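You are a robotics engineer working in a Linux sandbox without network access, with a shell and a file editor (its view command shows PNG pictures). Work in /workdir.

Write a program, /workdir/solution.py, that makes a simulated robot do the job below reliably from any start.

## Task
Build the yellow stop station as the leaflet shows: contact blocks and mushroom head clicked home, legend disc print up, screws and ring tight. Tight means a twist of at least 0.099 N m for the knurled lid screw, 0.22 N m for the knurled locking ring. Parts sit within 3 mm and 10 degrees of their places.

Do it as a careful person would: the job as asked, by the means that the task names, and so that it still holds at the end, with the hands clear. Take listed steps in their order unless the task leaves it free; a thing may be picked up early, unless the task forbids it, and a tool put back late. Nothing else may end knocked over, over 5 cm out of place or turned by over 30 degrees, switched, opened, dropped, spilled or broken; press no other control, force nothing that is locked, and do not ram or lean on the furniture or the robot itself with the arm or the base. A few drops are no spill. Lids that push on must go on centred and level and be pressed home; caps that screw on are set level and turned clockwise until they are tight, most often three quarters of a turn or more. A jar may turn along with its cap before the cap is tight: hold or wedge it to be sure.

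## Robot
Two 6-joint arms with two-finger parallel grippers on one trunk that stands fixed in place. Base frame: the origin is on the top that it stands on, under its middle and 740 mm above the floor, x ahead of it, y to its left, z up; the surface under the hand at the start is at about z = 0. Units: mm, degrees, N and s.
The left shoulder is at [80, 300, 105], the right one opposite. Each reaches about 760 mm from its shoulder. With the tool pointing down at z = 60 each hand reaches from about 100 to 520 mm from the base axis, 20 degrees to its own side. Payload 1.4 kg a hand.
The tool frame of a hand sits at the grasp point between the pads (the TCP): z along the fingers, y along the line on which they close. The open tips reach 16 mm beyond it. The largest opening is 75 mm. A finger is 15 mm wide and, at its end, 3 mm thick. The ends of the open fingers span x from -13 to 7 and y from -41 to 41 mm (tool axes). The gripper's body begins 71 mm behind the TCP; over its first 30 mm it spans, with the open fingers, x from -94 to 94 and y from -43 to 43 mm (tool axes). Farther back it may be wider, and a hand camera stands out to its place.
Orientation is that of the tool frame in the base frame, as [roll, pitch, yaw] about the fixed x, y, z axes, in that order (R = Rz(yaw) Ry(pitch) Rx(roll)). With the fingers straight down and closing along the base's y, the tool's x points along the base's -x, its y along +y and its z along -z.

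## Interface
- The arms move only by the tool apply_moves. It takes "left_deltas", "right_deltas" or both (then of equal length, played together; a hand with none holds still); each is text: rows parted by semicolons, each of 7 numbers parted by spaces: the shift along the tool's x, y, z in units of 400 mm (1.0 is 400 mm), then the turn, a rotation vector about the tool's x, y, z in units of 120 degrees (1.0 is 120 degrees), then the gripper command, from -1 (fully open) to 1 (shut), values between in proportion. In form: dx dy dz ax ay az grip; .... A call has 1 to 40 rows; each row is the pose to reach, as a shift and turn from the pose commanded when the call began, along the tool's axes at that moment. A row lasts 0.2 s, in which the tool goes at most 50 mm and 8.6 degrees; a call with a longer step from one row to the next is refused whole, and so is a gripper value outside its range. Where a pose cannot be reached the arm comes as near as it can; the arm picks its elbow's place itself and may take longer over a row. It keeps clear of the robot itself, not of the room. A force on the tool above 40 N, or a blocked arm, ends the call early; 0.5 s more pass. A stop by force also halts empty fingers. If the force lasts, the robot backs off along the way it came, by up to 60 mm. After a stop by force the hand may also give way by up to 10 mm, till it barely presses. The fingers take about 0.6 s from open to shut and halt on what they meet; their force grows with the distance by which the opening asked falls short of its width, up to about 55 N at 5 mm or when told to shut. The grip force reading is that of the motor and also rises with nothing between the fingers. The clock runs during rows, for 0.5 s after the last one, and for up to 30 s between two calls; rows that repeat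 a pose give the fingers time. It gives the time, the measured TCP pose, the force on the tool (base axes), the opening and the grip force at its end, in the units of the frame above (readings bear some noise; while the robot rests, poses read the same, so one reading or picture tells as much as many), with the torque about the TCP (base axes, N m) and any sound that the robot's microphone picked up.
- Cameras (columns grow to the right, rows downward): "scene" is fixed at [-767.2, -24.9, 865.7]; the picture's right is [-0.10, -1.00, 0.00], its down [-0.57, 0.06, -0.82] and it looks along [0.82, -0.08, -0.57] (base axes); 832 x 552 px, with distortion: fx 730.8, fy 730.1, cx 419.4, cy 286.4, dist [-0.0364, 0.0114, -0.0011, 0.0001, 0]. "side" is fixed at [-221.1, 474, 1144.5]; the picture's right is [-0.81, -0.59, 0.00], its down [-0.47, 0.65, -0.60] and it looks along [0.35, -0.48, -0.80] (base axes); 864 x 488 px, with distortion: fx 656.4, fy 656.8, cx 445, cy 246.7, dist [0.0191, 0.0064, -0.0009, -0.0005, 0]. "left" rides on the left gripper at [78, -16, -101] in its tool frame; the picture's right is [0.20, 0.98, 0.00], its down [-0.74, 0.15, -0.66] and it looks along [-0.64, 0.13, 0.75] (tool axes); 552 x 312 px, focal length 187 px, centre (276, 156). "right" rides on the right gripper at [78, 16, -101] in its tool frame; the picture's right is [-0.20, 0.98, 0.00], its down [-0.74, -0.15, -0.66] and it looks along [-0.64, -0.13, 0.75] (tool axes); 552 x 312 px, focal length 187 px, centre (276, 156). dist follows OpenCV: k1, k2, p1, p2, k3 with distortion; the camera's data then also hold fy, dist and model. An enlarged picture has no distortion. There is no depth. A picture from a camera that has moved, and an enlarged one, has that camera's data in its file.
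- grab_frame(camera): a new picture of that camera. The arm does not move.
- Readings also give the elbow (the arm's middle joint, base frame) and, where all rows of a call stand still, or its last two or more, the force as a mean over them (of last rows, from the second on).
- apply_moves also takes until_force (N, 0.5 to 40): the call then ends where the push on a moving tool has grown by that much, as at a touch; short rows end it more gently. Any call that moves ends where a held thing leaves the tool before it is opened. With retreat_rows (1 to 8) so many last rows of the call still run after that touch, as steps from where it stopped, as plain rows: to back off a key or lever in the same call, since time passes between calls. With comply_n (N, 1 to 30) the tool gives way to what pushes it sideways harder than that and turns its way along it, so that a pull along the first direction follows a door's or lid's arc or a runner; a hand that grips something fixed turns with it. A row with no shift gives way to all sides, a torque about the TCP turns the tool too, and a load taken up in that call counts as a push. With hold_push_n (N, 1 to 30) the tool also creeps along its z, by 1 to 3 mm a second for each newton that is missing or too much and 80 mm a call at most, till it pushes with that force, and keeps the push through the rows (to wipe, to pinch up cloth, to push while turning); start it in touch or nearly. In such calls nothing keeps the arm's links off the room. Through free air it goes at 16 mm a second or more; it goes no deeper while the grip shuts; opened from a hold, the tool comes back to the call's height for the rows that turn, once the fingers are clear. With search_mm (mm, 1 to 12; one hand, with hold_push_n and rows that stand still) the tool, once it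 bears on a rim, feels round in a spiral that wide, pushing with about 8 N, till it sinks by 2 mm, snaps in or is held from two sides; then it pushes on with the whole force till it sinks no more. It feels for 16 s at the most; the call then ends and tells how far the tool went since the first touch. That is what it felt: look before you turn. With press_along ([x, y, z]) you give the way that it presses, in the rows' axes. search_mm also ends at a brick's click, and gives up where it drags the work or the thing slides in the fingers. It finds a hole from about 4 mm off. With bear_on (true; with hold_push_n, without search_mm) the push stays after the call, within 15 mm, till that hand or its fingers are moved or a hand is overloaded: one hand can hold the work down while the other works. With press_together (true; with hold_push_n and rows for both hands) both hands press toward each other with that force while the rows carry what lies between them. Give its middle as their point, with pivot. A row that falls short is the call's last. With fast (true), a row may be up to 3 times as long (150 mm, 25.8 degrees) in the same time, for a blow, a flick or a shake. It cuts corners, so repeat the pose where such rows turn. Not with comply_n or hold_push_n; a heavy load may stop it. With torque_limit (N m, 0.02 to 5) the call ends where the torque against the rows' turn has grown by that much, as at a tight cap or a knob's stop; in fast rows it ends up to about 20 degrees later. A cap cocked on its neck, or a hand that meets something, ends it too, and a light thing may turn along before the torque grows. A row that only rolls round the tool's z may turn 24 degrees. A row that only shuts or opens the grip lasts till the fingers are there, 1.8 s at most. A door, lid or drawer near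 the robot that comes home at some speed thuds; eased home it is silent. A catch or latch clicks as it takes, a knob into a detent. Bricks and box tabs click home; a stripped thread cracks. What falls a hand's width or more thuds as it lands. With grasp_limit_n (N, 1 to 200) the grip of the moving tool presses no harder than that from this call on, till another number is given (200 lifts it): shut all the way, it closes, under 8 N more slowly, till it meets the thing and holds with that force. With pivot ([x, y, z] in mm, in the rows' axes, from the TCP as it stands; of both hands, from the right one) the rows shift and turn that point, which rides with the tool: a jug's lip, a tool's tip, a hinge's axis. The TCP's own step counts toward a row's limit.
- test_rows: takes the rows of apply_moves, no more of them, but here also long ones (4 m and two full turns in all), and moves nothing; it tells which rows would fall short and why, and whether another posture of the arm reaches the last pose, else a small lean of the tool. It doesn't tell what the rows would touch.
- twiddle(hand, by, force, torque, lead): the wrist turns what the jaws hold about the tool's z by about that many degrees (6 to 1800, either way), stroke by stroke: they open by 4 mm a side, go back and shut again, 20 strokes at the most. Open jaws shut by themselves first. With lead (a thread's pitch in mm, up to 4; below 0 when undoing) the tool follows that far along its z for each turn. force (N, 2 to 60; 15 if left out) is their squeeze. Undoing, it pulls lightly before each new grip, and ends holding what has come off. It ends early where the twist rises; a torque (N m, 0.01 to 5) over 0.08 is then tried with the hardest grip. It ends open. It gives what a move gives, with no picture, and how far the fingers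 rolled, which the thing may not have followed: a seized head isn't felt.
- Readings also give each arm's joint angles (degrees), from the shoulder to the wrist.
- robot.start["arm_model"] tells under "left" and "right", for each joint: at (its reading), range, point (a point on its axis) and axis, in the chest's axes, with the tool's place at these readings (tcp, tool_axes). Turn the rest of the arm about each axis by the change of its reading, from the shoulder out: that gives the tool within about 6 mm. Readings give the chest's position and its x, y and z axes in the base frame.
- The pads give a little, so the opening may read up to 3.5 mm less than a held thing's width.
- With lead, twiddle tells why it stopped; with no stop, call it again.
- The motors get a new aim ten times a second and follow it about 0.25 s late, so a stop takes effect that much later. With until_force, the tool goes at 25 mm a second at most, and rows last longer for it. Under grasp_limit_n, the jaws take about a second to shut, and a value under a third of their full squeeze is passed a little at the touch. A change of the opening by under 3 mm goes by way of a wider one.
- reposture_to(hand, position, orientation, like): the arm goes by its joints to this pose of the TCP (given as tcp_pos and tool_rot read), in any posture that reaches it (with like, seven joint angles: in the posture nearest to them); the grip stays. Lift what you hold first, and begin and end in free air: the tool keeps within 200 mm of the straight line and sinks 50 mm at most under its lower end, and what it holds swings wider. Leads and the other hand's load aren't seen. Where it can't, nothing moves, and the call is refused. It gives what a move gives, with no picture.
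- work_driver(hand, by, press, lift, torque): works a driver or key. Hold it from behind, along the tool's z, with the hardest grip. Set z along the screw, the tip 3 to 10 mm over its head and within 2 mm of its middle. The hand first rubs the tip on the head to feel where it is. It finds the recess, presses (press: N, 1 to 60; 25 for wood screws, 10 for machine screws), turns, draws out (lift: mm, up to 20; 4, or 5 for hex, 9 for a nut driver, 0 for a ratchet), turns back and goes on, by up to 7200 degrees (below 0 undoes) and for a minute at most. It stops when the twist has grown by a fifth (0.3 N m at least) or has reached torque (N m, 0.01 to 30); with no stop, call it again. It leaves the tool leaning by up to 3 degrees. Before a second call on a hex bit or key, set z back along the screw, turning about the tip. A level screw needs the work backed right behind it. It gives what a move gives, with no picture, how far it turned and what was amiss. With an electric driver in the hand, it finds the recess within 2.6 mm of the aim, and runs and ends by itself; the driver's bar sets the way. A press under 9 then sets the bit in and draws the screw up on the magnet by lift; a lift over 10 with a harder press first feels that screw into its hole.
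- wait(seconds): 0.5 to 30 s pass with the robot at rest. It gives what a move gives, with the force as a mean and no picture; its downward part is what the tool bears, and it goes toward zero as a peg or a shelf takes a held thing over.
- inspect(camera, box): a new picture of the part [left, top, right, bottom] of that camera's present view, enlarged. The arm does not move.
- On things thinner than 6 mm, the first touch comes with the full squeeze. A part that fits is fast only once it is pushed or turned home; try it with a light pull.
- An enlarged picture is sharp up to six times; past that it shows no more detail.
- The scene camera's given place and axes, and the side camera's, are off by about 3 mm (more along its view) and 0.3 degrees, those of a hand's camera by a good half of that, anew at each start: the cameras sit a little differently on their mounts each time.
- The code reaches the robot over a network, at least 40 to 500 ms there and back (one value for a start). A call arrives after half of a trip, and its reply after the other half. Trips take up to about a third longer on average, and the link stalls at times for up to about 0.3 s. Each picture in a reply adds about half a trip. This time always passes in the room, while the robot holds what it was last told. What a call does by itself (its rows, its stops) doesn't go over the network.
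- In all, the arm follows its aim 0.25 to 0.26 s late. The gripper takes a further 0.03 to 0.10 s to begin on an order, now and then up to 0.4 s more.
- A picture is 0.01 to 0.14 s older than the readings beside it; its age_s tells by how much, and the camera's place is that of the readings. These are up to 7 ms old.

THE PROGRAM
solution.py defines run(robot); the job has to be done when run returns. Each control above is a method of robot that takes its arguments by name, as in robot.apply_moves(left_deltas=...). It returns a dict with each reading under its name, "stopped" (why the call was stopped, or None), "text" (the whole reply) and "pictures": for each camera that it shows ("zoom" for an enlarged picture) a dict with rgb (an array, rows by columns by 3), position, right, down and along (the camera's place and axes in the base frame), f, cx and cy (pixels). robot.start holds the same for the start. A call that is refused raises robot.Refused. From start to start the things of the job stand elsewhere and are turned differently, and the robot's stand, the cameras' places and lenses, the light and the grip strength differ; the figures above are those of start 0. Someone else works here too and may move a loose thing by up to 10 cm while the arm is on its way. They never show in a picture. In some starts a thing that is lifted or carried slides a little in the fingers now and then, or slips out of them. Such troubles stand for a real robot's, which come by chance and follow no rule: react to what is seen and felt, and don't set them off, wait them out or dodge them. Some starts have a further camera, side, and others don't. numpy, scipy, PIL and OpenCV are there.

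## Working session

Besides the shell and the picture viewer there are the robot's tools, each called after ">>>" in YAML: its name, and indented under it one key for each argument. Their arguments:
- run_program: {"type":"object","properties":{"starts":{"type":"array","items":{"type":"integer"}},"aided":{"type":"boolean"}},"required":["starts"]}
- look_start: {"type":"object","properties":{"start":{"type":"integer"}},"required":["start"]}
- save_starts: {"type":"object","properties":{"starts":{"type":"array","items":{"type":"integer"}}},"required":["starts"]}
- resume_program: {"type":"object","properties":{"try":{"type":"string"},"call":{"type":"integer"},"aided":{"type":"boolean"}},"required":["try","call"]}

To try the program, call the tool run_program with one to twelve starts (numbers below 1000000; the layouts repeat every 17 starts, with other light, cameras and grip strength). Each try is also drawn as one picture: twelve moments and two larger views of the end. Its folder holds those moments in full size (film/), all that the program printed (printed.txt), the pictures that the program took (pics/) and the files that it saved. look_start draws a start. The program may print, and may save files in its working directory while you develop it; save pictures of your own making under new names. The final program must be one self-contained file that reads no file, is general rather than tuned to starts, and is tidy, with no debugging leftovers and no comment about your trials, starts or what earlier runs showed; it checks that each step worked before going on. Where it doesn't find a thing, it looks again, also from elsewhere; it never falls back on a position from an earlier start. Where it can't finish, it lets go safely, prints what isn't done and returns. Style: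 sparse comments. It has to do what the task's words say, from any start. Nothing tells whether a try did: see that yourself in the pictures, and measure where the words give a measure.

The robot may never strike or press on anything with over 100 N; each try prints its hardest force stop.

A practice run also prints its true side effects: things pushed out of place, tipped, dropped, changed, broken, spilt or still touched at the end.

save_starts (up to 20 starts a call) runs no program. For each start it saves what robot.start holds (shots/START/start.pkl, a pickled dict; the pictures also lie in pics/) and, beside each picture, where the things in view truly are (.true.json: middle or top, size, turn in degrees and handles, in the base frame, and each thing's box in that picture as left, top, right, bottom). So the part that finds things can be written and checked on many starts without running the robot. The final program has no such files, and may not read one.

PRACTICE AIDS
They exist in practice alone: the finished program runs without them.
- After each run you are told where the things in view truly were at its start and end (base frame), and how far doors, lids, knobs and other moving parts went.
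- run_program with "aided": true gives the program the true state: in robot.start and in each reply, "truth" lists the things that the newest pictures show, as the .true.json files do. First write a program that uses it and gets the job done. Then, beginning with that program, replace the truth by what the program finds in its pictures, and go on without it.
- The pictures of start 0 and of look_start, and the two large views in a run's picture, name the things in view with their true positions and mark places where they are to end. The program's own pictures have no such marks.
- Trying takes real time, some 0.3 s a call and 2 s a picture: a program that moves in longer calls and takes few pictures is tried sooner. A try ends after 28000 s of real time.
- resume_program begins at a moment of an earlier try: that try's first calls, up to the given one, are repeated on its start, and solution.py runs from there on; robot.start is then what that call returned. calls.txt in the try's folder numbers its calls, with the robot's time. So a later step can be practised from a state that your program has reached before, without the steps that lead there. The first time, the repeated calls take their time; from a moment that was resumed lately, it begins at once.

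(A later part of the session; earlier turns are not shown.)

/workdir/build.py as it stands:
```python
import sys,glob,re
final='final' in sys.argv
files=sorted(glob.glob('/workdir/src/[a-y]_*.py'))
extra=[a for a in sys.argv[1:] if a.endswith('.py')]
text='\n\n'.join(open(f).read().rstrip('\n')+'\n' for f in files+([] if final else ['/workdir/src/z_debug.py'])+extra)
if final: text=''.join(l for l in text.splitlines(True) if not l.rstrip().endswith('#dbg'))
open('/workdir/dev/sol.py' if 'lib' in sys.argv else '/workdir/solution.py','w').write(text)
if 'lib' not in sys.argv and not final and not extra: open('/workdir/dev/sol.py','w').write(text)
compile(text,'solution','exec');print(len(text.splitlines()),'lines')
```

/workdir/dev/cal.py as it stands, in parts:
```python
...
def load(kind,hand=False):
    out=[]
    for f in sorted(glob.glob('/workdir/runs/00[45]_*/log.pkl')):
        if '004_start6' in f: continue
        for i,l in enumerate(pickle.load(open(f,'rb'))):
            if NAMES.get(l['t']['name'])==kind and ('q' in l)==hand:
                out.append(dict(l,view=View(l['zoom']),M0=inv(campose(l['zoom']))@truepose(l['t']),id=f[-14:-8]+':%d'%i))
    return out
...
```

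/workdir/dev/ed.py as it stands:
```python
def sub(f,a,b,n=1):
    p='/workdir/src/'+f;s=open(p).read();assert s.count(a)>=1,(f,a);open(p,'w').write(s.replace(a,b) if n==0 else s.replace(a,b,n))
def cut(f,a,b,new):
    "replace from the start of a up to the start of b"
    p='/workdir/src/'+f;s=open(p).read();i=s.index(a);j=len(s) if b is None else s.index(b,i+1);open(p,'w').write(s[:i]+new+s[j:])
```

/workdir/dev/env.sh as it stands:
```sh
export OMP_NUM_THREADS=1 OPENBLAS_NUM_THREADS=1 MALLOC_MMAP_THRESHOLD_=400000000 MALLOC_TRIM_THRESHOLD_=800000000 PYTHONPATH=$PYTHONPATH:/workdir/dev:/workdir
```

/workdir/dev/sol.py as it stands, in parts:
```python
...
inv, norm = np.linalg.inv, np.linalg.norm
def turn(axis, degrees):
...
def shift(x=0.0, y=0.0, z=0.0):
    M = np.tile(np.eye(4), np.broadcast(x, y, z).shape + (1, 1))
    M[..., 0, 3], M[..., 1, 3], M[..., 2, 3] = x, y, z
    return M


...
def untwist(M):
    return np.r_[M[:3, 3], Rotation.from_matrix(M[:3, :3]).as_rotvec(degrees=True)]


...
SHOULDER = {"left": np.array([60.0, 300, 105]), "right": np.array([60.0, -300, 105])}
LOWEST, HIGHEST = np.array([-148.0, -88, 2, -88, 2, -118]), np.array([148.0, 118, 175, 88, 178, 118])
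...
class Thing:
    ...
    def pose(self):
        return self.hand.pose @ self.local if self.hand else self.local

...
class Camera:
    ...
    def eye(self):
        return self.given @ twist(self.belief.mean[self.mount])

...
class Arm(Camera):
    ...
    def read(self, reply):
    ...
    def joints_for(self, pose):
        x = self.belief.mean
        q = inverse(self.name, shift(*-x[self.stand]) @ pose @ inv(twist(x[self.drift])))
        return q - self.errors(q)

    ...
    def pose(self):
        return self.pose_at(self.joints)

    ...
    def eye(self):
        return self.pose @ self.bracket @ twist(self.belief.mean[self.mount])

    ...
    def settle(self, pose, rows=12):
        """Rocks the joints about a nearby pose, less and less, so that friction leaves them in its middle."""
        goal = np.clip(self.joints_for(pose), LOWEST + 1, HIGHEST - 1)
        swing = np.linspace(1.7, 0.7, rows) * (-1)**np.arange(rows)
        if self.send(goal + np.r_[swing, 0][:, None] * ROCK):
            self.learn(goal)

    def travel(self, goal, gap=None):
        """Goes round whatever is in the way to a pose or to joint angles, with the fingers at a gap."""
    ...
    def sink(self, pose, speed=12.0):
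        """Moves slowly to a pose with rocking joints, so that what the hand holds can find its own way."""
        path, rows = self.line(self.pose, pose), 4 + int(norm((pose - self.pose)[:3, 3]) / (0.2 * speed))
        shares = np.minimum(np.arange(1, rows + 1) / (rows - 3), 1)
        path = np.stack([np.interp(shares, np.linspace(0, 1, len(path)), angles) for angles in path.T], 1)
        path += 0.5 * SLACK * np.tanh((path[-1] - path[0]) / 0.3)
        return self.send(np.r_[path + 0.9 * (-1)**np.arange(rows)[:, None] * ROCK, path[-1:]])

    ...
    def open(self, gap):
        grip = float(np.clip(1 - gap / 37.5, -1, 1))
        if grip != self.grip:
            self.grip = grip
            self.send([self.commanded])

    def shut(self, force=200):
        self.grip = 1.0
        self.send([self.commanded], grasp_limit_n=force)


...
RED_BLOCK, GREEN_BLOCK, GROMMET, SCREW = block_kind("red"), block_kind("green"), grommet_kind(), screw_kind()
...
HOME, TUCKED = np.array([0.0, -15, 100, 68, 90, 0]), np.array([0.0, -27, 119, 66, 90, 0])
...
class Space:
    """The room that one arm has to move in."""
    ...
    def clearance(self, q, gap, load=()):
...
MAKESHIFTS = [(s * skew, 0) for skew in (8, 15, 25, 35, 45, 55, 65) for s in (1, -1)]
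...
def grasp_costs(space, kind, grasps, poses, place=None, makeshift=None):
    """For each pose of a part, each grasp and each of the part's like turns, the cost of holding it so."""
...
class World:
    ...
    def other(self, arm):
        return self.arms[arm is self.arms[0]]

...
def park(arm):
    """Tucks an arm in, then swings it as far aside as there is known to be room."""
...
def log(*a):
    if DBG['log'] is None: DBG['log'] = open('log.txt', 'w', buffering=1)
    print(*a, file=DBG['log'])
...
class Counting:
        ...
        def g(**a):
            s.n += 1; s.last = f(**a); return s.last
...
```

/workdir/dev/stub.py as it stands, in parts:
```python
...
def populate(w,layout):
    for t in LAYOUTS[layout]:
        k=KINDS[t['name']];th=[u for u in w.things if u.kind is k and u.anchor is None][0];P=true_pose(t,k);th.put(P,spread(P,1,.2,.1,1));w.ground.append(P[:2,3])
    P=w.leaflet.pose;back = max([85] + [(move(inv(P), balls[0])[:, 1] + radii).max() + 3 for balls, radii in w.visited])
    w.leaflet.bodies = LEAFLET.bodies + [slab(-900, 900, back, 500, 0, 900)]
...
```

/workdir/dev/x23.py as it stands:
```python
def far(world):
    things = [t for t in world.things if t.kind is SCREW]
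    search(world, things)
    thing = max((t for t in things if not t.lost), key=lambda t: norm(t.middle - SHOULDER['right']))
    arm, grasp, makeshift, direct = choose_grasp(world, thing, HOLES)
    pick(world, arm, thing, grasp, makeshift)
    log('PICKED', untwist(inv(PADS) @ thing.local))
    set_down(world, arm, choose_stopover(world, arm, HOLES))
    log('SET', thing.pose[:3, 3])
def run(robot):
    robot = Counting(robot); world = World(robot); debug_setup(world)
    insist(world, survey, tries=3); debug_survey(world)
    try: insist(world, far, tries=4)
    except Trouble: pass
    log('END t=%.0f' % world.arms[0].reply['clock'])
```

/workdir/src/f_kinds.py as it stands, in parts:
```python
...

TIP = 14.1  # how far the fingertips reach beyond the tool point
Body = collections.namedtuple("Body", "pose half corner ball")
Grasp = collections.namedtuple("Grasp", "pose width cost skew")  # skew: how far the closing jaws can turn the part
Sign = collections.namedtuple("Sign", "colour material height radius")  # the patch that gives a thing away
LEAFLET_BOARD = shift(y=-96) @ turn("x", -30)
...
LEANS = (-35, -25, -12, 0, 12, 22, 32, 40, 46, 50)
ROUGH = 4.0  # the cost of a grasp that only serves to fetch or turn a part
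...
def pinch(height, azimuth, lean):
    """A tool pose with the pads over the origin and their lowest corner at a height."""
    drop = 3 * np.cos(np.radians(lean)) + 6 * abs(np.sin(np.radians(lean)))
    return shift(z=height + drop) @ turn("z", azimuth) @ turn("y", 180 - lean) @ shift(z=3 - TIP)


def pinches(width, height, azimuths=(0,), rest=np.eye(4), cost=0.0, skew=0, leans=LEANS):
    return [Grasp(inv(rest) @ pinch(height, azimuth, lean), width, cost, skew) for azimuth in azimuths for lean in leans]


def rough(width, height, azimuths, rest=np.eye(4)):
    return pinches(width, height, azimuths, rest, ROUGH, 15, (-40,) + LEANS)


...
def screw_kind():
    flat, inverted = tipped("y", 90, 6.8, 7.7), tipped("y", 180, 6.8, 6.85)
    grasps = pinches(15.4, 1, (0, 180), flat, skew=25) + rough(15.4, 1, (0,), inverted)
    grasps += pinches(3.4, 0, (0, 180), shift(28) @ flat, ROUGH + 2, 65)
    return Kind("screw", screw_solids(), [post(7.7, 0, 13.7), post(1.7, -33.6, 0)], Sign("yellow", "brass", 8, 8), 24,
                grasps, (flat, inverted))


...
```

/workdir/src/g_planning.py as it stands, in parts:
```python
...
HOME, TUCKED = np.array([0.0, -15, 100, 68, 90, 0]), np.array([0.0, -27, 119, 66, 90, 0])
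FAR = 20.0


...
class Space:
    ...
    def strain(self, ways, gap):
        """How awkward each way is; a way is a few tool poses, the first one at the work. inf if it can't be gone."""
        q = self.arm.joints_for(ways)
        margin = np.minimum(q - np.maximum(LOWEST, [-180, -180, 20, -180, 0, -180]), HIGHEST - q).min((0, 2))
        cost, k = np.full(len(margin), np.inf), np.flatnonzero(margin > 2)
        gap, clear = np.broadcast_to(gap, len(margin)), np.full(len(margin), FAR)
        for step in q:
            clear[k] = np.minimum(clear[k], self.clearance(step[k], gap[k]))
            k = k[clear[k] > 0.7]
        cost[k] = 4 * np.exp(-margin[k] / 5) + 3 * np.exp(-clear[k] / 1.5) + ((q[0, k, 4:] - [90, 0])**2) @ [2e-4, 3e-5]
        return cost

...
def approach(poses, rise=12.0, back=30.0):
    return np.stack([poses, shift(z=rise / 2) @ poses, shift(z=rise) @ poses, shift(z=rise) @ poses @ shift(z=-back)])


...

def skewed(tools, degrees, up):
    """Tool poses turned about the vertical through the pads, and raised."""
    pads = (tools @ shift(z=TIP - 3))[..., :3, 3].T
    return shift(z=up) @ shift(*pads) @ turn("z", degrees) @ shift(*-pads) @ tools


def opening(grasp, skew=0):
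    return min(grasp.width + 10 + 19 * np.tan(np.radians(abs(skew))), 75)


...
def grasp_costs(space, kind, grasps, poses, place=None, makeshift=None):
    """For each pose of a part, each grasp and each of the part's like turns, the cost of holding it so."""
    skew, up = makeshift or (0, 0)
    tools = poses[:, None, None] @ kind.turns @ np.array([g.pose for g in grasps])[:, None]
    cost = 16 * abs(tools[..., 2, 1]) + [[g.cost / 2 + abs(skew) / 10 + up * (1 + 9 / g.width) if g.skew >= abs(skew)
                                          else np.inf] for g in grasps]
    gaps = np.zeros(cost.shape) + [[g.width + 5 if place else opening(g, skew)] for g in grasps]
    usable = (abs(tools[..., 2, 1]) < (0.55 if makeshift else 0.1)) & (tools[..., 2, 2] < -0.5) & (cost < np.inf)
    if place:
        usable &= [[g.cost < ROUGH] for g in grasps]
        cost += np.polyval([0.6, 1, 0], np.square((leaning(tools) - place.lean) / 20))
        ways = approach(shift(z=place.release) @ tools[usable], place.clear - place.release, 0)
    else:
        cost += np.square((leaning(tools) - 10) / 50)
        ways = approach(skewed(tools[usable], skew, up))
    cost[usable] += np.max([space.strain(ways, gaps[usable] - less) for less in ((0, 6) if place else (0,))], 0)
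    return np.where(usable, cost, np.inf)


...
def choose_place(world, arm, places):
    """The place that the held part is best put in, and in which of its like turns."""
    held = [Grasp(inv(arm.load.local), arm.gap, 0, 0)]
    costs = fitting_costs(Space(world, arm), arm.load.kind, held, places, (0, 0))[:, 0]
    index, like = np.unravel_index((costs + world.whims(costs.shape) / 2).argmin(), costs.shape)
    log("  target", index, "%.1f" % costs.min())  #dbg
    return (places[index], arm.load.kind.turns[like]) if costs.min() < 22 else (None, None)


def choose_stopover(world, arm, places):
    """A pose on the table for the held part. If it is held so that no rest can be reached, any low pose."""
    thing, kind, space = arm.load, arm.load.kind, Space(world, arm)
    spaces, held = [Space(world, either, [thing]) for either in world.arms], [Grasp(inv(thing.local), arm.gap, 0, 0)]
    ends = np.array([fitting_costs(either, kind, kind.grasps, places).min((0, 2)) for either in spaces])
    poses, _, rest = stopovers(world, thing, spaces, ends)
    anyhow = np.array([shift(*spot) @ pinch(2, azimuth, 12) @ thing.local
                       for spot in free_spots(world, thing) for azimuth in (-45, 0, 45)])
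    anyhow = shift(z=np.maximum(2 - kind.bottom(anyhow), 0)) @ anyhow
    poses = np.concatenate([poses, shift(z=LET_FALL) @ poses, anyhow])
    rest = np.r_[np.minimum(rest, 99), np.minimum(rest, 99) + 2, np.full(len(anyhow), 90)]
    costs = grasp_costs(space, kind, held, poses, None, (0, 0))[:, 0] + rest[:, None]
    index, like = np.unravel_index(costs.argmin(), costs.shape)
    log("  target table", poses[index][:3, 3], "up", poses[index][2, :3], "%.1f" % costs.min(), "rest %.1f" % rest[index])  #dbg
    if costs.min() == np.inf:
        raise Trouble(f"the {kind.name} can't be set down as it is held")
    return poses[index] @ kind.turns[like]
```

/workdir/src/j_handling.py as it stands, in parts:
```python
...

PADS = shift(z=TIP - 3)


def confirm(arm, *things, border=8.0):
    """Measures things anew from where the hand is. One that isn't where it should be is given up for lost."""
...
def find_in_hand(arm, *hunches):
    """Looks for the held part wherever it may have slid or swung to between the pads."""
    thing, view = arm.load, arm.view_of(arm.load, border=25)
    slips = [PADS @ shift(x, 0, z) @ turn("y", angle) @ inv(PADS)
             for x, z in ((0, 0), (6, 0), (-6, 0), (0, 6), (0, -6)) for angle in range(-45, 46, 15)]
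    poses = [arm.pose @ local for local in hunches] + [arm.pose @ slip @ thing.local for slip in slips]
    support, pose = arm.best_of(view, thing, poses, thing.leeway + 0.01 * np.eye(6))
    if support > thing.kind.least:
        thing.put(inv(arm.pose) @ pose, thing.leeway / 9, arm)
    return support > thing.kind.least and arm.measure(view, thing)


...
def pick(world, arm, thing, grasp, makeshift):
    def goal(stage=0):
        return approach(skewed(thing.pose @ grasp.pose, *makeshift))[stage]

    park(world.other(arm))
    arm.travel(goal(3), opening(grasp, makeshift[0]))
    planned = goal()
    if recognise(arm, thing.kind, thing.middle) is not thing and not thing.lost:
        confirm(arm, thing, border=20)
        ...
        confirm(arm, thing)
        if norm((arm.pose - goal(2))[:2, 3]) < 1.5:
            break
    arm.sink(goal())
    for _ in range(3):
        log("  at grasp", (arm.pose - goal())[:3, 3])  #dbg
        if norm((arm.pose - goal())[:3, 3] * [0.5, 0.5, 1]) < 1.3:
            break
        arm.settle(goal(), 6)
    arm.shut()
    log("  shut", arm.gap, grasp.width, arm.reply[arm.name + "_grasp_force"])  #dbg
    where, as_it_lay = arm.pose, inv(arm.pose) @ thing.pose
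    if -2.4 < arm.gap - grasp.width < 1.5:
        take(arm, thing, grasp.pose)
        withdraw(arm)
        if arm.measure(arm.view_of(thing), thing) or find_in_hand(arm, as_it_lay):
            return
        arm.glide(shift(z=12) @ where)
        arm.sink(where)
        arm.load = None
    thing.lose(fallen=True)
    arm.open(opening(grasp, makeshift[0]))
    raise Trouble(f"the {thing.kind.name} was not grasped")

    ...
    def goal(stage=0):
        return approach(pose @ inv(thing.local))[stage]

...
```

```bash
cd /workdir; . dev/env.sh; sed -i "s#sub('src/h_search.py'#sub('h_search.py'#" /tmp/e.py; python3 /tmp/e.py; cat > /tmp/e.py <<'EOF'
from ed import *
sub('f_kinds.py','''Grasp = collections.namedtuple("Grasp", "pose width cost skew")  # skew: how far the closing jaws can turn the part
''','''# skew: how far the closing jaws can turn the part. give: how far the fingertips may stay short of the pose.
Grasp = collections.namedtuple("Grasp", "pose width cost skew give", defaults=(0, 0, 0))
''')
sub('f_kinds.py','''def pinches(width, height, azimuths=(0,), rest=np.eye(4), cost=0.0, skew=0, leans=LEANS):
    return [Grasp(inv(rest) @ pinch(height, azimuth, lean), width, cost, skew) for azimuth in azimuths for lean in leans]
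''','''def pinches(width, height, azimuths=(0,), rest=np.eye(4), leans=LEANS, **terms):
    return [Grasp(inv(rest) @ pinch(height, azimuth, lean), width, **terms) for azimuth in azimuths for lean in leans]
''')
sub('f_kinds.py','pinches(width, height, azimuths, rest, ROUGH, 15, (-40,) + LEANS)','pinches(width, height, azimuths, rest, (-40,) + LEANS, cost=ROUGH, skew=15, give=5)')
sub('f_kinds.py','flat, skew=25) + rough','flat, skew=25, give=11) + rough')
sub('f_kinds.py','shift(28) @ flat, ROUGH + 2, 65)','shift(28) @ flat, cost=ROUGH + 2, skew=65, give=3)')
sub('g_planning.py','''def skewed(tools, degrees, up):
    """Tool poses turned about the vertical through the pads, and raised."""
    pads = (tools @ shift(z=TIP - 3))[..., :3, 3].T
    return shift(z=up) @ shift(*pads) @ turn("z", degrees) @ shift(*-pads) @ tools
''','''def bent(tools, skew, up, gap, give):
    """Tool poses turned about the vertical through the pads, raised, and drawn back till the tips clear the table."""
    pads = (tools @ PADS)[..., :3, 3].T
    tools = shift(z=up) @ shift(*pads) @ turn("z", skew) @ shift(*-pads) @ tools
    x, y, z, height = (tools @ shift(z=TIP))[..., 2, :].T
    return tools @ shift(z=np.clip((6 * abs(x) + (gap / 2 + 3) * abs(y) - height - 0.5) / z, -give, 0))
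''')
sub('j_handling.py','''PADS = shift(z=TIP - 3)


''','''
''')
sub('f_kinds.py','''beyond the tool point
''','''beyond the tool point
PADS = shift(z=TIP - 3)
''')
sub('f_kinds.py','@ shift(z=3 - TIP)','@ inv(PADS)')
sub('g_planning.py','''    cost = 16 * abs(tools[..., 2, 1]) + [[g.cost / 2 + abs(skew) / 10 + up * (1 + 9 / g.width) if g.skew >= abs(skew)
                                          else np.inf] for g in grasps]
    gaps = np.zeros(cost.shape) + [[g.width + 5 if place else opening(g, skew)] for g in grasps]
    usable = (abs(tools[..., 2, 1]) < (0.55 if makeshift else 0.1))''','''    cost = 14 * abs(tools[..., 2, 1]) + [[g.cost / 2 + abs(skew) / 10 + 1.5 * up if abs(skew) <= g.skew and up < g.width / 2
                                          else np.inf] for g in grasps]
    gaps = np.zeros(cost.shape) + [[g.width + 5 if place else opening(g, skew)] for g in grasps]
    gives = np.zeros(cost.shape) + [[g.give] for g in grasps]
    usable = (abs(tools[..., 2, 1]) < (0.75 if makeshift else 0.1))''')
sub('g_planning.py','approach(skewed(tools[usable], skew, up))','approach(bent(tools[usable], skew, up, gaps[usable], gives[usable]))')
sub('g_planning.py','''        margin = np.minimum(q - np.maximum(LOWEST, [-180, -180, 20, -180, 0, -180]), HIGHEST - q).min((0, 2))
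''','''        margin = np.minimum(np.minimum(q - LOWEST, HIGHEST - q).min(2), (q[..., 2] - STRETCHED) / 2).min(0)
''')
sub('g_planning.py','''FAR = 20.0
''','''STRETCHED = 22  # the elbow's angle at which the arm has next to no reach left
FAR = 20.0
''')
sub('g_planning.py','Grasp(inv(arm.load.local), arm.gap, 0, 0)','Grasp(inv(arm.load.local), arm.gap)')
sub('g_planning.py','Grasp(inv(thing.local), arm.gap, 0, 0)','Grasp(inv(thing.local), arm.gap)')
sub('j_handling.py','''    def goal(stage=0):
        return approach(skewed(thing.pose @ grasp.pose, *makeshift))[stage]

    park(world.other(arm))
    arm.travel(goal(3), opening(grasp, makeshift[0]))
''','''    def goal(stage=0):
        return approach(bent(thing.pose @ grasp.pose, *makeshift, gap, grasp.give))[stage]

    gap = opening(grasp, makeshift[0])
    park(world.other(arm))
    arm.travel(goal(3), gap)
''')
sub('j_handling.py','''        arm.settle(goal(), 6)
    arm.shut()
''','''        arm.settle(goal(), 6)
    if abs(goal()[2, 1]) > 0.2:
        gap = grasp.width + 2.5
        arm.open(gap)
        arm.sink(shift(z=-2.5) @ goal())
        log("  deeper", (arm.pose - goal())[:3, 3], untwist(inv(arm.pose @ PADS) @ thing.pose @ grasp.pose @ PADS))  #dbg
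    arm.shut()
''')
EOF
python3 /tmp/e.py; python3 build.py; head -3 src/j_handling.py; (python3 dev/tplan.py 15 6 1 0 2 3 4 5 7 > /tmp/p1.txt 2>&1 &  python3 dev/tplan.py 8 9 10 11 12 13 14 16 > /tmp/p2.txt 2>&1; wait); cat /tmp/p1.txt /tmp/p2.txt
```

```text
2135 lines
# ---------------------------------------------------------------------------------------------- handling parts


== layout 15 [ 378. -187.]
   red b r5.1/12>4.6 | green r4.3/12>4.0 | red b r4.7/12>4.6 | gromm r4.0/12>3.9 | gromm r4.8/22>4.3 | lid r3.7/12>3.6 | screw r12.7/12 r6.6/-35>5.1 st243/0 | screw r28.7/-25 r6.6/-35>5.2 st246/0 | legen r4.2/22>4.0 | ring r4.4/12>3.8 st246/0 | mushr r3.6/12>3.6 33s
== layout 6 [ 282. -148.]
   red b r12.5/-25 r4.4/12>4.1 | green l10.1/32>7.2 | red b r4.4/12>4.0 | gromm r3.3/12>3.3 | gromm l9.8/40 r3.5/12>3.4 | lid r3.0/12>2.9 | screw r12.7/22 r5.9/-35>4.5 st246/0 | screw r24.4/32(25, 0) r6.2/-35>4.6 st249/0 | legen r3.1/12>3.1 | ring r3.5/12>3.2 st249/0 | mushr r3.0/12>2.9 44s
== layout 1 [ 392. -185.]
   red b r5.2/22>4.7 | green r4.2/12>4.1 | red b r4.9/12>4.7 | gromm r5.4/22>4.4 | gromm r4.3/12>4.3 | lid r4.1/22>4.0 | screw r13.0/0 r6.7/-35>5.3 st243/0 | screw r22.8/-12 r6.7/-35>5.3 st246/0 | legen r4.9/22>4.1 | ring r4.3/12>4.0 st246/0 | mushr r3.8/12>3.7 35s
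== layout 0 [ 303. -132.]
   red b r4.1/12>4.0 | green r3.6/12>3.4 | red b r4.4/12>4.0 | gromm r3.7/12>3.4 | gromm r11.1/-25 r3.7/12>3.6 | lid r3.2/12>3.2 | screw r13.4/-12 r6.2/-35>4.8 st246/0 | screw r12.8/12 r6.1/-35>4.8 st249/0 | legen r3.7/22>3.6 | ring r3.8/12>3.4 st249/0 | mushr r3.2/12>3.2 52s
== layout 2 [ 330. -224.]
   red b r4.0/12>4.0 | green r3.4/12>3.3 | red b r4.0/12>3.9 | gromm r3.3/12>3.3 | gromm r3.7/12>3.5 | lid r3.2/12>3.1 | screw r12.0/12 r6.1/-35>4.6 st249/0 | screw r12.5/12 r6.0/-35>4.6 st249/0 | legen r3.7/22>3.5 | ring r7.6/32>6.9 st246/0 | mushr r4.2/0>4.0 33s
== layout 3 [ 380. -214.]
   red b r4.6/12>4.4 | green r3.8/12>3.8 | red b r4.5/12>4.4 | gromm r3.8/12>3.7 | gromm r4.2/12>4.0 | lid r3.6/12>3.5 | screw r7.3/-35>5.1 st246/0 | screw r13.3/12 r6.5/-35>5.1 st246/0 | legen r4.2/22>3.9 | ring r6.9/22>4.6 st246/0 | mushr r3.9/12>3.5 21s
== layout 4 [ 367. -121.]
   red b r4.8/12>4.6 | green r4.0/12>4.0 | red b r4.7/12>4.6 | gromm r4.0/12>4.0 | gromm r4.5/12>4.2 | lid r3.8/12>3.7 | screw r12.7/12 r6.7/-35>5.3 st243/0 | screw r6.7/-35>5.3 st243/0 | legen r4.7/22>4.2 | ring r5.2/12>4.0 st243/0 | mushr r3.8/12>3.8 20s
== layout 5 [ 369. -103.]
   red b r4.7/12>4.7 | green r4.3/12>4.1 | red b r4.7/12>4.7 | gromm r4.1/12>4.1 | gromm r14.5/-12* r4.3/12>4.3 | lid r3.9/12>3.9 | screw r13.3/12 r7.0/-35>5.4 st246/0 | screw r7.0/-35>5.4 st243/0 | legen r5.3/22>4.3 | ring r6.0/22>5.0 st243/0 | mushr r3.9/12>3.9 25s
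== layout 7 [ 329. -306.]
   red b r3.9/12>3.8 | green r3.4/12>3.1 | red b r3.9/12>3.8 | gromm r3.2/12>3.1 | gromm r3.4/12>3.3 | lid r3.1/12>3.0 | screw r13.0/22 r6.0/-35>4.5 st246/0 | screw r13.8/22 r6.1/-35>4.6 st252/0 | legen r4.9/32>4.6 | ring r4.5/22>4.0 st249/0 | mushr r2.9/12>2.9 35s
== layout 8 [282.  74.]
   red b l4.6/12>4.5 | green l3.9/12>3.9 | red b l4.6/12>4.5 | gromm l4.0/12>3.8 | gromm l4.0/12>4.0 | lid r6.8/12>4.8 | screw r9.1/-35>6.1 st243/0 | screw r12.3/12 r7.5/-35>6.1 st246/0 | legen r5.0/22>4.9 | ring r5.5/12>5.1 st246/0 | mushr l3.4/12>3.4 23s
== layout 9 [305.  83.]
   red b l4.6/12>4.5 | green l4.0/12>3.9 | red b l9.1/-12>8.2 | gromm l4.3/12>3.8 | gromm l4.4/12>4.1 | lid l5.6/32>5.2 | screw l13.2/0 l6.4/-35>5.0 st243/0 | screw l13.7/22 l7.5/-35>5.1 st249/0 | legen l5.7/32>5.2 | ring l4.3/12>3.7 st246/0 | mushr l3.6/12>3.5 23s
== layout 10 [ 400. -129.]
   red b r5.0/12>5.0 | green r4.5/12>4.3 | red b r5.2/12>5.0 | gromm r4.3/12>4.3 | gromm r4.6/12>4.5 | lid r4.0/12>4.0 | screw r7.1/-35>5.6 st243/0 | screw r14.6/32 r6.9/-35>5.6 st243/0 | legen r6.2/32>5.9 | ring r4.6/12>4.3 st243/0 | mushr r4.1/12>4.1 17s
== layout 11 [ 403. -191.]
   red b r5.5/0>5.4 | green r4.5/12>4.2 | red b r6.2/0>5.6 | gromm r4.3/12>4.1 | gromm r4.4/12>4.4 | lid r3.9/12>3.9 | screw r12.9/-12 r6.7/-35>5.4 st243/0 | screw r13.9/12 r6.7/-35>5.4 st246/0 | legen r5.8/32>5.5 | ring r4.4/12>4.1 st243/0 | mushr r3.8/12>3.8 32s
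== layout 12 [ 288. -193.]
   red b r3.9/12>3.9 | green r3.3/12>3.2 | red b r4.3/22>3.8 | gromm r3.1/12>3.1 | gromm r3.4/12>3.4 | lid r2.9/12>2.8 | screw r17.6/12(15, 0) r5.9/-35>4.4 st249/0 | screw r6.0/-35>4.6 st252/0 | legen r3.0/12>2.9 | ring r3.4/12>3.0 st249/0 | mushr r2.8/12>2.8 25s
== layout 13 [ 361. -163.]
   red b r4.5/12>4.4 | green r3.8/12>3.7 | red b r4.4/12>4.4 | gromm r3.8/12>3.7 | gromm r4.2/12>3.9 | lid r3.5/12>3.5 | screw r12.4/12 r6.5/-35>5.1 st246/0 | screw r15.2/46 r6.6/-35>5.1 st246/0 | legen r5.1/22>3.9 | ring r4.2/12>3.8 st246/0 | mushr r3.5/12>3.5 40s
== layout 14 [ 259. -305.]
   red b r3.4/12>3.3 | green r2.7/12>2.6 | red b r3.3/12>3.2 | gromm r2.7/12>2.5 | gromm r3.3/12>2.9 | lid r2.3/12>2.3 | screw r11.6/12 r5.7/-35>4.3 st255/0 | screw r13.6/32 r6.0/-35>4.5 st255/0 | legen r2.7/12>2.6 | ring r3.0/12>2.6 st255/0 | mushr r2.4/12>2.3 28s
== layout 16 [ 371. -143.]
   red b r4.8/12>4.6 | green r4.0/12>4.0 | red b r4.7/12>4.6 | gromm r4.2/12>3.9 | gromm r4.7/12>4.2 | lid r3.8/12>3.7 | screw r12.5/12 r6.7/-35>5.3 st243/0 | screw r12.8/12 r6.6/-35>5.3 st246/0 | legen r5.9/32>5.6 | ring r8.2/32>7.6 st243/0 | mushr r3.7/12>3.7 29s
```

```bash
cd /workdir; . dev/env.sh; python3 build.py dev/x23.py; for s in 1052 1069 1086 1103 1043 1038; do echo -n "$s:$((s%17)) "; done
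```

```text
2152 lines
1052:15 1069:15 1086:15 1103:15 1043:6 1038:1 
```

>>> run_program:
  starts: [1052,1069,1086,1043]

```text
start 1052: the program ran to its end; ended at 261 s after 169 calls; force stops 0; side effects: none; picture: runs/032_start1052/film.png
truly, at the start (base frame, mm): stop station base middle [378.0, -187.0, 24.0], turned -45.0 degrees; cable grommet middle [547.0, -156.0, 10.0], turned 147.0 degrees; cable grommet middle [410.0, -46.0, 10.0], turned 10.0 degrees; stop station lid middle [417.0, -453.0, 30.0], turned -19.0 degrees; legend disc middle [577.0, -294.0, 31.0], turned -40.0 degrees; contact block middle [236.0, -14.0, 22.0], turned 112.0 degrees; contact block middle [501.0, -129.0, 22.0], turned -10.0 degrees; contact block middle [439.0, -90.0, 22.0], turned 98.0 degrees; knurled lid screw middle [314.0, -106.0, 8.0], turned 143.0 degrees; knurled lid screw middle [733.0, -292.0, 8.0], turned 148.0 degrees; knurled locking ring middle [536.0, -363.0, 5.0], turned 159.0 degrees; mushroom head middle [344.0, -14.0, 11.0], turned -171.0 degrees; screw holder middle [542.0, -265.0, 18.0], turned -40.0 degrees; stop station leaflet middle [610.0, -31.0, 133.0], turned -48.0 degrees
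truly, at the end (base frame, mm): stop station base middle [378.0, -187.0, 24.0], turned -45.0 degrees; cable grommet middle [547.0, -156.0, 10.0], turned 147.0 degrees; cable grommet middle [410.0, -46.0, 10.0], turned 10.0 degrees; stop station lid middle [417.0, -453.0, 30.0], turned -19.0 degrees; legend disc middle [577.0, -294.0, 31.0], turned -40.0 degrees; contact block middle [236.0, -14.0, 22.0], turned 112.0 degrees; contact block middle [501.0, -129.0, 22.0], turned -10.0 degrees; contact block middle [439.0, -90.0, 22.0], turned 98.0 degrees; knurled lid screw middle [252.0, -121.0, 8.0], turned -136.0 degrees; knurled lid screw middle [841.0, -239.0, 8.0], turned 26.0 degrees; knurled locking ring middle [536.0, -363.0, 5.0], turned 159.0 degrees; mushroom head middle [344.0, -14.0, 11.0], turned -171.0 degrees; screw holder middle [542.0, -265.0, 18.0], turned -40.0 degrees; stop station leaflet middle [610.0, -31.0, 133.0], turned -48.0 degrees
the screw was not grasped; trying again

start 1069: the program ran to its end; ended at 94 s after 94 calls; force stops 0; side effects: none; picture: runs/032_start1069/film.png
truly, at the start (base frame, mm): stop station base middle [378.0, -187.0, 24.0], turned -45.0 degrees; cable grommet middle [547.0, -156.0, 10.0], turned 147.0 degrees; cable grommet middle [410.0, -46.0, 10.0], turned 10.0 degrees; stop station lid middle [417.0, -453.0, 30.0], turned -19.0 degrees; legend disc middle [577.0, -294.0, 31.0], turned -40.0 degrees; contact block middle [236.0, -14.0, 22.0], turned 112.0 degrees; contact block middle [501.0, -129.0, 22.0], turned -10.0 degrees; contact block middle [439.0, -90.0, 22.0], turned 98.0 degrees; knurled lid screw middle [314.0, -106.0, 8.0], turned 143.0 degrees; knurled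 lid screw middle [733.0, -292.0, 8.0], turned 148.0 degrees; knurled locking ring middle [536.0, -363.0, 5.0], turned 159.0 degrees; mushroom head middle [344.0, -14.0, 11.0], turned -171.0 degrees; screw holder middle [542.0, -265.0, 18.0], turned -40.0 degrees; stop station leaflet middle [610.0, -31.0, 133.0], turned -48.0 degrees
truly, at the end (base frame, mm): stop station base middle [378.0, -187.0, 24.0], turned -45.0 degrees; cable grommet middle [547.0, -156.0, 10.0], turned 147.0 degrees; cable grommet middle [410.0, -46.0, 10.0], turned 10.0 degrees; stop station lid middle [417.0, -453.0, 30.0], turned -19.0 degrees; legend disc middle [577.0, -294.0, 31.0], turned -40.0 degrees; contact block middle [236.0, -14.0, 22.0], turned 112.0 degrees; contact block middle [501.0, -129.0, 22.0], turned -10.0 degrees; contact block middle [439.0, -90.0, 22.0], turned 98.0 degrees; knurled lid screw middle [314.0, -106.0, 8.0], turned 143.0 degrees; knurled lid screw middle [753.0, -247.0, 8.0], turned 90.0 degrees; knurled locking ring middle [536.0, -363.0, 5.0], turned 159.0 degrees; mushroom head middle [344.0, -14.0, 11.0], turned -171.0 degrees; screw holder middle [542.0, -265.0, 18.0], turned -40.0 degrees; stop station leaflet middle [610.0, -31.0, 133.0], turned -48.0 degrees
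the screw was not grasped; trying again
no grasp brings the screw to its place; trying again
no grasp brings the screw to its place; trying again
no grasp brings the screw to its place; giving up

start 1086: the program ran to its end; ended at 96 s after 65 calls; force stops 0; side effects: none; picture: runs/032_start1086/film.png
truly, at the start (base frame, mm): stop station base middle [378.0, -187.0, 24.0], turned -45.0 degrees; cable grommet middle [547.0, -156.0, 10.0], turned 147.0 degrees; cable grommet middle [410.0, -46.0, 10.0], turned 10.0 degrees; stop station lid middle [417.0, -453.0, 30.0], turned -19.0 degrees; legend disc middle [577.0, -294.0, 31.0], turned -40.0 degrees; contact block middle [236.0, -14.0, 22.0], turned 112.0 degrees; contact block middle [501.0, -129.0, 22.0], turned -10.0 degrees; contact block middle [439.0, -90.0, 22.0], turned 98.0 degrees; knurled lid screw middle [314.0, -106.0, 8.0], turned 143.0 degrees; knurled lid screw middle [733.0, -292.0, 8.0], turned 148.0 degrees; knurled locking ring middle [536.0, -363.0, 5.0], turned 159.0 degrees; mushroom head middle [344.0, -14.0, 11.0], turned -171.0 degrees; screw holder middle [542.0, -265.0, 18.0], turned -40.0 degrees; stop station leaflet middle [610.0, -31.0, 133.0], turned -48.0 degrees
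truly, at the end (base frame, mm): stop station base middle [378.0, -187.0, 24.0], turned -45.0 degrees; cable grommet middle [547.0, -156.0, 10.0], turned 147.0 degrees; cable grommet middle [410.0, -46.0, 10.0], turned 10.0 degrees; stop station lid middle [417.0, -453.0, 30.0], turned -19.0 degrees; legend disc middle [577.0, -294.0, 31.0], turned -40.0 degrees; contact block middle [236.0, -14.0, 22.0], turned 112.0 degrees; contact block middle [501.0, -129.0, 22.0], turned -10.0 degrees; contact block middle [439.0, -90.0, 22.0], turned 98.0 degrees; knurled lid screw middle [314.0, -106.0, 8.0], turned 143.0 degrees; knurled lid screw middle [238.0, -113.0, 8.0], turned -136.0 degrees; knurled locking ring middle [536.0, -363.0, 5.0], turned 159.0 degrees; mushroom head middle [344.0, -14.0, 11.0], turned -171.0 degrees; screw holder middle [542.0, -265.0, 18.0], turned -40.0 degrees; stop station leaflet middle [610.0, -31.0, 133.0], turned -48.0 degrees

start 1043: the program ran to its end; ended at 107 s after 92 calls; force stops 0; side effects: none; picture: runs/032_start1043/film.png
truly, at the start (base frame, mm): stop station base middle [282.0, -148.0, 24.0], turned -47.0 degrees; cable grommet middle [426.0, -131.0, 10.0], turned -138.0 degrees; cable grommet middle [73.0, 40.0, 10.0], turned -117.0 degrees; stop station lid middle [370.0, -382.0, 30.0], turned 141.0 degrees; legend disc middle [489.0, -288.0, 31.0], turned -54.0 degrees; contact block middle [140.0, -12.0, 22.0], turned 168.0 degrees; contact block middle [126.0, -217.0, 22.0], turned -128.0 degrees; contact block middle [168.0, -300.0, 22.0], turned -10.0 degrees; knurled lid screw middle [565.0, -245.0, 8.0], turned -116.0 degrees; knurled lid screw middle [655.0, -213.0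, 8.0], turned 44.0 degrees; knurled locking ring middle [288.0, -296.0, 5.0], turned -63.0 degrees; mushroom head middle [104.0, -117.0, 11.0], turned -147.0 degrees; screw holder middle [462.0, -252.0, 18.0], turned -54.0 degrees; stop station leaflet middle [493.0, 14.0, 133.0], turned -46.0 degrees
truly, at the end (base frame, mm): stop station base middle [282.0, -148.0, 24.0], turned -47.0 degrees; cable grommet middle [426.0, -131.0, 10.0], turned -138.0 degrees; cable grommet middle [73.0, 40.0, 10.0], turned -117.0 degrees; stop station lid middle [370.0, -382.0, 30.0], turned 141.0 degrees; legend disc middle [489.0, -288.0, 31.0], turned -54.0 degrees; contact block middle [140.0, -12.0, 22.0], turned 168.0 degrees; contact block middle [126.0, -217.0, 22.0], turned -128.0 degrees; contact block middle [168.0, -300.0, 22.0], turned -10.0 degrees; knurled lid screw middle [565.0, -245.0, 8.0], turned -116.0 degrees; knurled lid screw middle [216.0, 8.0, 8.0], turned 67.0 degrees; knurled locking ring middle [288.0, -296.0, 5.0], turned -63.0 degrees; mushroom head middle [104.0, -117.0, 11.0], turned -147.0 degrees; stop station leaflet middle [490.0, 12.0, 133.0], turned -45.0 degrees; screw holder middle [462.0, -252.0, 18.0], turned -54.0 degrees
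```

```bash
cd /workdir; for s in 1052 1069 1086 1043; do echo == $s; sed -n '/CHECKPOINT/,$p' runs/032_start$s/log.txt | cut -c1-190 | head -32; done
```

```text
== 1052
CHECKPOINT 47 survey t=54
  plan screw [ 739.38 -276.74    7.7 ] right total 29.4 via table lean 46 w 15.4 0 (-8, 0) tilt -0.50 up [-1.  0. -0.] 
    rec right screw [ 734.14 -285.2     7.7 ] merit 0.95 [ 743.61 -273.99    8.63] up [-1.   -0.    0.01] 
  fit022 right screw ok s=0.92 z=1.0 len=77 [-1.74 -1.09  1.99 -0.19 -0.14  0.03]
  fit023 right screw ok s=0.75 z=0.9 len=72 [-0.41  0.13  0.44 -0.26 -0.11  0.06]
  at grasp [0.59 1.36 2.86]
  at grasp [-0.3   0.36  1.24]
  deeper [ 1.5  -0.47  1.74] [ 0.94  2.24  6.1  -5.35 -4.13 -4.85]
  shut 0.0 15.4 40.9
TROUBLE the screw was not grasped t=84
    rec right grommet [ 621. -312.   10.] merit 0.00
    rec right grommet [ 696. -243.   10.] merit 0.00
    rec right grommet [ 738. -210.   10.] merit 0.00
    rec right grommet [ 543. -156.   10.] merit 0.92 [ 548.41 -150.69   -0.91] up [-0.01  0.    1.  ] 
  fit024 right grommet ok s=0.87 z=1.0 len=140 [ 0.56  0.86 -0.84  0.13  0.13  0.19]
    rec right lid [ 402. -441.   25.] merit 0.94 [ 422.05 -448.86   -0.36] up [ 0.01 -0.01  1.  ] 
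  fit025 right lid ok s=0.88 z=1.5 len=489 [-1.94 -0.6   0.93 -0.02  0.05  0.31]
    rec right base [ 75. 192.  30.] merit 0.00
    rec right base [ 249. -645.   30.] merit 0.00
    rec right base [  78. -144.   30.] merit 0.00
    rec right lid [ 393. -432.   25.] merit 0.72 [ 413.88 -450.95   -0.76] up [-0.  0.  1.] 
  fit026 right lid ok s=0.82 z=0.3 len=135 [-0.28  0.2  -0.44  0.05  0.06  0.05]
    rec right grommet [ 87. 183.  10.] merit 0.00
    rec right grommet [ 84. -66.  10.] merit 0.00
    rec right grommet [ -45. -339.   10.] merit 0.00
    rec right ring [ 210. -600.   10.] merit 0.00
    rec right ring [ 156. -546.   10.] merit 0.00
    rec right ring [ 102. -492.   10.] merit 0.00
    rec right lid [ 444. -414.   25.] merit 0.00
    rec right screw [ 483. -453.    8.] merit 0.00
    rec right screw [ 453. -423.    8.] merit 0.00
    rec right screw [ 426. -411.    8.] merit 0.00
== 1069
CHECKPOINT 63 survey t=50
  plan screw [ 738.73 -286.23    7.7 ] right total 30.4 via table lean 46 w 15.4 0 (-8, 0) tilt -0.50 up [-1. -0. -0.] 
    rec right screw [ 733.48 -294.68    7.7 ] merit 0.94 [ 744.03 -282.68    9.8 ] up [-1.   -0.    0.01] 
  fit024 right screw ok s=0.93 z=1.3 len=77 [-3.09 -1.29  2.72  0.01 -0.22  0.01]
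  fit025 right screw ok s=0.75 z=1.2 len=69 [-0.42  0.86  1.77 -0.28 -0.12  0.1 ]
  fit026 right screw ok s=0.76 z=1.1 len=71 [-0.15  0.71  1.06 -0.17 -0.05  0.06]
  at grasp [-0.36 -1.13  2.16]
  at grasp [0.37 0.81 0.45]
  deeper [-0.02  0.12  3.17] [ 2.12  1.6   7.85 -5.27 -3.83 -4.84]
  shut 0.0 15.4 37.8
TROUBLE the screw was not grasped t=81
    rec right screw [ 768. -255.    8.] merit 0.96 [ 767.69 -250.84    8.11] up [-1.   -0.    0.01] 
  fit027 right screw ok s=0.94 z=0.9 len=96 [-0.51 -0.39 -0.53 -0.21 -0.22 -0.01]
    rec right grommet [ 621. -324.   10.] merit 0.00
    rec right grommet [ 747. -213.   10.] merit 0.00
    rec right grommet [ 687. -357.   10.] merit 0.00
TROUBLE no grasp brings the screw to its place t=84
    rec right grommet [ 663. -261.   10.] merit 0.00
    rec right grommet [ 744. -264.   10.] merit 0.00
    rec right grommet [ 591. -180.   10.] merit 0.00
TROUBLE no grasp brings the screw to its place t=89
    rec right grommet [ 663. -261.   10.] merit 0.00
    rec right grommet [ 744. -264.   10.] merit 0.00
TROUBLE no grasp brings the screw to its place t=89
    rec right grommet [ 663. -261.   10.] merit 0.00
    rec right grommet [ 744. -264.   10.] merit 0.00
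END t=89
== 1086
CHECKPOINT 46 survey t=46
  plan screw [ 739.97 -282.86    7.68] right total 30.4 via table lean 46 w 15.4 0 (-8, 0) tilt -0.50 up [-1.  0.  0.] 
    rec right screw [ 734.77 -291.34    7.68] merit 0.96 [ 745.53 -282.71    8.56] up [-1.   -0.    0.01] 
  fit023 right screw ok s=0.92 z=1.6 len=78 [-2.   -3.07 -0.47  0.13 -0.02 -0.16]
  fit024 right screw ok s=0.74 z=1.4 len=71 [-0.83  0.06  0.5  -0.21 -0.13  0.07]
  at grasp [-0.39  0.65  0.08]
  deeper [1.57 1.46 0.33] [ 1.59  0.51  4.6  -5.34 -3.95 -4.64]
  shut 14.3 15.4 52.8
  fit025 right screw(held) ok LOOSE s=0.73 z=0.6 len=51 [ 0.57 -0.34  0.47 -3.28  3.09  0.  ]
PICKED [  5.94  -0.01   1.27 -16.27 -44.66  26.45]
  target table [ 232.81 -108.81    7.7 ] up [-1.  0.  0.] 15.4 rest 13.3
  fit026 right screw(held) ok LOOSE s=0.79 z=0.2 len=55 [ 0.11 -0.16  0.07 -0.85 -0.87  0.  ]
    rec right screw [ 240.21 -114.71    7.7 ] merit 0.95 [ 232.21 -108.98    7.66] up [-1.    0.    0.01] 
  fit027 right screw ok s=0.92 z=0.6 len=77 [ 0.8   1.5  -0.36  0.53 -0.45  0.01]
SET [ 233.   -107.99    7.7 ]
END t=96
== 1043
CHECKPOINT 66 survey t=48
  plan screw [ 664.3  -215.57    7.69] right total 24.8 via table lean 32 w 15.4 0 (25, 0) tilt 0.26 up [-1. -0. -0.] 
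    rec right screw [ 657.33 -208.47    7.7 ] merit 0.96 [ 664.03 -210.97    8.77] up [-1.  0.  0.] 
  fit024 right screw ok s=0.94 z=1.0 len=104 [-0.99  3.07 -3.36  0.35  0.04  0.11]
  fit025 right screw ok s=0.79 z=1.7 len=94 [-1.21 -0.97  0.85  0.01  0.04 -0.04]
  fit026 right screw ok s=0.83 z=1.3 len=95 [-0.33 -0.05  0.09 -0.11  0.05  0.02]
  fit027 right screw ok s=0.79 z=0.7 len=93 [ 0.11 -0.34  0.32  0.01  0.04  0.02]
  at grasp [-0.61  0.89  3.85]
  at grasp [-0.42  0.89  1.95]
  at grasp [ 0.31 -0.52  3.84]
  deeper [ 1.47 -0.01 -0.05] [ 1.15 -0.55  0.73 13.19 -6.16 20.46]
  shut 13.9 15.4 57.2
  fit028 right screw(held) ok LOOSE s=0.85 z=0.7 len=65 [ 0.14 -0.17  0.49 -2.66  4.71 -0.  ]
PICKED [  6.29  -0.2   -2.82   6.53 -58.75 -14.4 ]
  target table [221.72   6.6    7.7 ] up [-1.  0.  0.] 13.5 rest 12.7
  fit029 right screw(held) ok LOOSE s=0.83 z=0.3 len=66 [ 0.31  0.01  0.69  0.73 -0.08 -0.01]
    rec right screw [214.   12.2   7.7] merit 0.87 [225.17   7.98   9.72] up [-1.   -0.    0.01] 
  fit030 right screw ok s=0.93 z=1.6 len=89 [-1.55 -0.13  2.68  0.2  -0.17 -0.14]
SET [223.51   8.51   7.75]
END t=107
```

```bash
cd /workdir; . dev/env.sh; cat > /tmp/e.py <<'EOF'
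from ed import *
sub('g_planning.py','''    x, y, z, height = (tools @ shift(z=TIP))[..., 2, :].T
    return tools @ shift(z=np.clip((6 * abs(x) + (gap / 2 + 3) * abs(y) - height - 0.5) / z, -give, 0))
''','''    x, y, z, height = (tools @ shift(z=TIP))[..., 2, :].T
    back = np.clip((6 * abs(x) + (gap / 2 + 3) * abs(y) - height - 0.5) / np.hypot(x, z), 0, give) / np.hypot(x, z)
    return tools @ shift(back * x, 0, back * z)
''')
EOF
python3 /tmp/e.py; python3 build.py; cat > /tmp/t15.py <<'EOF'
exec(open('/workdir/dev/sol.py').read());exec(open('/workdir/dev/stub.py').read())
class R: pass
for s in (15,6,1):
    r=R();r.start=pickle.load(open(f'/workdir/shots/{s}/start.pkl','rb'));w=World(r);populate(w,s%17)
    for a in w.arms: a.joints=TUCKED+[-30 if a.name=='right' else 10,0,0,0,0,0]
    arm=w.arms[0]
    th=max([t for t in w.things if t.kind is SCREW],key=lambda t:norm(t.middle-SHOULDER['right']))
    sp=Space(w,arm,[th]);out=[]
    for v in MAKESHIFTS:
        c=grasp_costs(sp,SCREW,SCREW.grasps,th.pose[None],None,v)[0]
        for g,k in zip(*np.nonzero(c<np.inf)):
            G=SCREW.grasps[g];T0=th.pose@SCREW.turns[k]@G.pose;T=bent(T0,*v,opening(G,v[0]),G.give);q=arm.joints_for(T)
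            out.append((c[g,k],v,G.width,'tilt %.2f lam %.0f back %.1f'%(T[2,1],np.degrees(np.arcsin(G.pose[2,2])),norm((T-T0)[:3,3])),q.round(),sp.clearance(q[None],opening(G,v[0])).round(1)))
    print(s)
    for o in sorted(out,key=lambda o:o[0])[:12]: print('  %.1f'%o[0],*o[1:])
EOF
python3 /tmp/t15.py
```

```text
2136 lines
15
  9.1 (0, 0) 15.4 tilt -0.50 lam 40 back 6.3 [ -0.  67.  37.  31.  70. -61.] [3.]
  9.3 (0, 0) 15.4 tilt -0.50 lam 46 back 6.3 [ -2.  64.  46.  23.  63. -61.] [1.6]
  9.4 (-8, 0) 15.4 tilt -0.50 lam 46 back 7.7 [ -0.  61.  51.  17.  71. -54.] [2.3]
  10.3 (0, 0) 15.4 tilt 0.50 lam 25 back 6.3 [ -4.  67.  40.  36.  81. 115.] [2.9]
  10.8 (8, 0) 15.4 tilt -0.50 lam 46 back 6.6 [ -3.  69.  35.  32.  57. -69.] [2.3]
  11.0 (-25, 0) 3.4 tilt -0.26 lam 46 back 5.2 [ -2.  65.  41.  29.  75. -35.] [2.8]
  11.1 (0, 0) 15.4 tilt 0.50 lam 35 back 6.3 [ -6.  66.  47.  26.  70. 114.] [1.3]
  11.6 (0, 0) 3.4 tilt -0.50 lam 40 back 3.0 [ -3.  62.  48.  26.  68. -63.] [2.2]
  12.1 (8, 0) 15.4 tilt -0.71 lam 40 back 10.4 [ -0.  55.  67.   3.  68. -72.] [2.1]
  12.1 (0, 0) 15.4 tilt 0.71 lam 25 back 10.8 [ -2.  56.  69.   5.  87. 111.] [2.9]
  12.3 (0, 2) 15.4 tilt -0.50 lam 40 back 5.8 [ -0.  67.  36.  31.  70. -61.] [3.]
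  12.3 (0, 2) 15.4 tilt -0.50 lam 46 back 5.8 [ -2.  64.  45.  23.  63. -61.] [1.6]
6
  7.3 (25, 0) 15.4 tilt 0.26 lam 32 back 5.1 [ 6. 59. 46. 40. 92. 30.] [2.8]
  8.5 (0, 0) 15.4 tilt 0.50 lam 12 back 6.3 [ 1. 63. 40. 47. 79. 53.] [2.8]
  8.5 (8, 0) 15.4 tilt 0.50 lam 22 back 7.4 [ 2. 55. 56. 34. 83. 48.] [2.9]
  9.2 (15, 0) 15.4 tilt 0.50 lam 32 back 8.8 [ 3. 48. 69. 19. 87. 44.] [2.9]
  9.4 (15, 0) 15.4 tilt 0.50 lam 22 back 8.5 [ 1. 57. 50. 37. 79. 41.] [2.9]
  10.2 (25, 0) 15.4 tilt 0.50 lam 32 back 10.7 [ 1. 51. 64. 23. 79. 35.] [2.9]
  10.3 (25, 0) 15.4 tilt 0.50 lam 40 back 11.0 [ 3. 46. 78.  9. 85. 37.] [3.]
  10.5 (0, 0) 15.4 tilt 0.71 lam 22 back 10.8 [ 0. 45. 83.  4. 79. 60.] [2.9]
  10.6 (0, 0) 15.4 tilt 0.71 lam 12 back 10.8 [-3. 51. 71. 17. 69. 57.] [2.8]
  11.0 (25, 0) 15.4 tilt 0.50 lam 46 back 11.2 [ 4. 43. 85. -1. 89. 38.] [1.8]
  11.1 (0, 0) 3.4 tilt 0.50 lam 12 back 3.0 [ 3. 56. 54. 40. 81. 55.] [2.]
  11.1 (-25, 0) 15.4 tilt -0.50 lam -22 back 10.3 [   2.   59.   46.   53.   60. -107.] [2.9]
1
  3.6 (-15, 0) 15.4 tilt 0.00 lam 46 back 2.1 [-28.  63.  39.  53.  50. -55.] [4.]
  3.7 (-25, 0) 15.4 tilt 0.00 lam 46 back 3.5 [-27.  55.  57.  37.  55. -43.] [4.]
  3.9 (-25, 0) 15.4 tilt 0.00 lam 40 back 3.1 [-26.  60.  44.  48.  60. -44.] [4.]
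  5.2 (0, 0) 15.4 tilt -0.26 lam 40 back 2.4 [-26.  57.  50.  49.  54. -75.] [2.8]
  5.2 (0, 0) 15.4 tilt -0.26 lam 32 back 2.4 [-24.  59.  44.  54.  63. -73.] [2.8]
  5.3 (0, 0) 15.4 tilt 0.26 lam 25 back 2.4 [-30.  60.  49.  52.  68. 100.] [2.7]
  5.4 (0, 0) 15.4 tilt -0.26 lam 46 back 2.4 [-28.  57.  53.  46.  48. -75.] [2.8]
  5.5 (0, 0) 15.4 tilt 0.26 lam 12 back 2.4 [-26.  61.  42.  60.  82. 103.] [2.6]
  5.6 (-8, 0) 15.4 tilt -0.26 lam 32 back 3.1 [-23.  55.  52.  46.  67. -64.] [2.8]
  5.7 (0, 0) 15.4 tilt 0.26 lam 35 back 2.4 [-32.  61.  51.  49.  57.  98.] [2.8]
  5.7 (-8, 0) 15.4 tilt -0.26 lam 40 back 3.2 [-25.  52.  60.  39.  59. -65.] [2.8]
  5.9 (-8, 0) 15.4 tilt -0.26 lam 46 back 3.3 [-27.  51.  64.  33.  52. -65.] [2.8]
```

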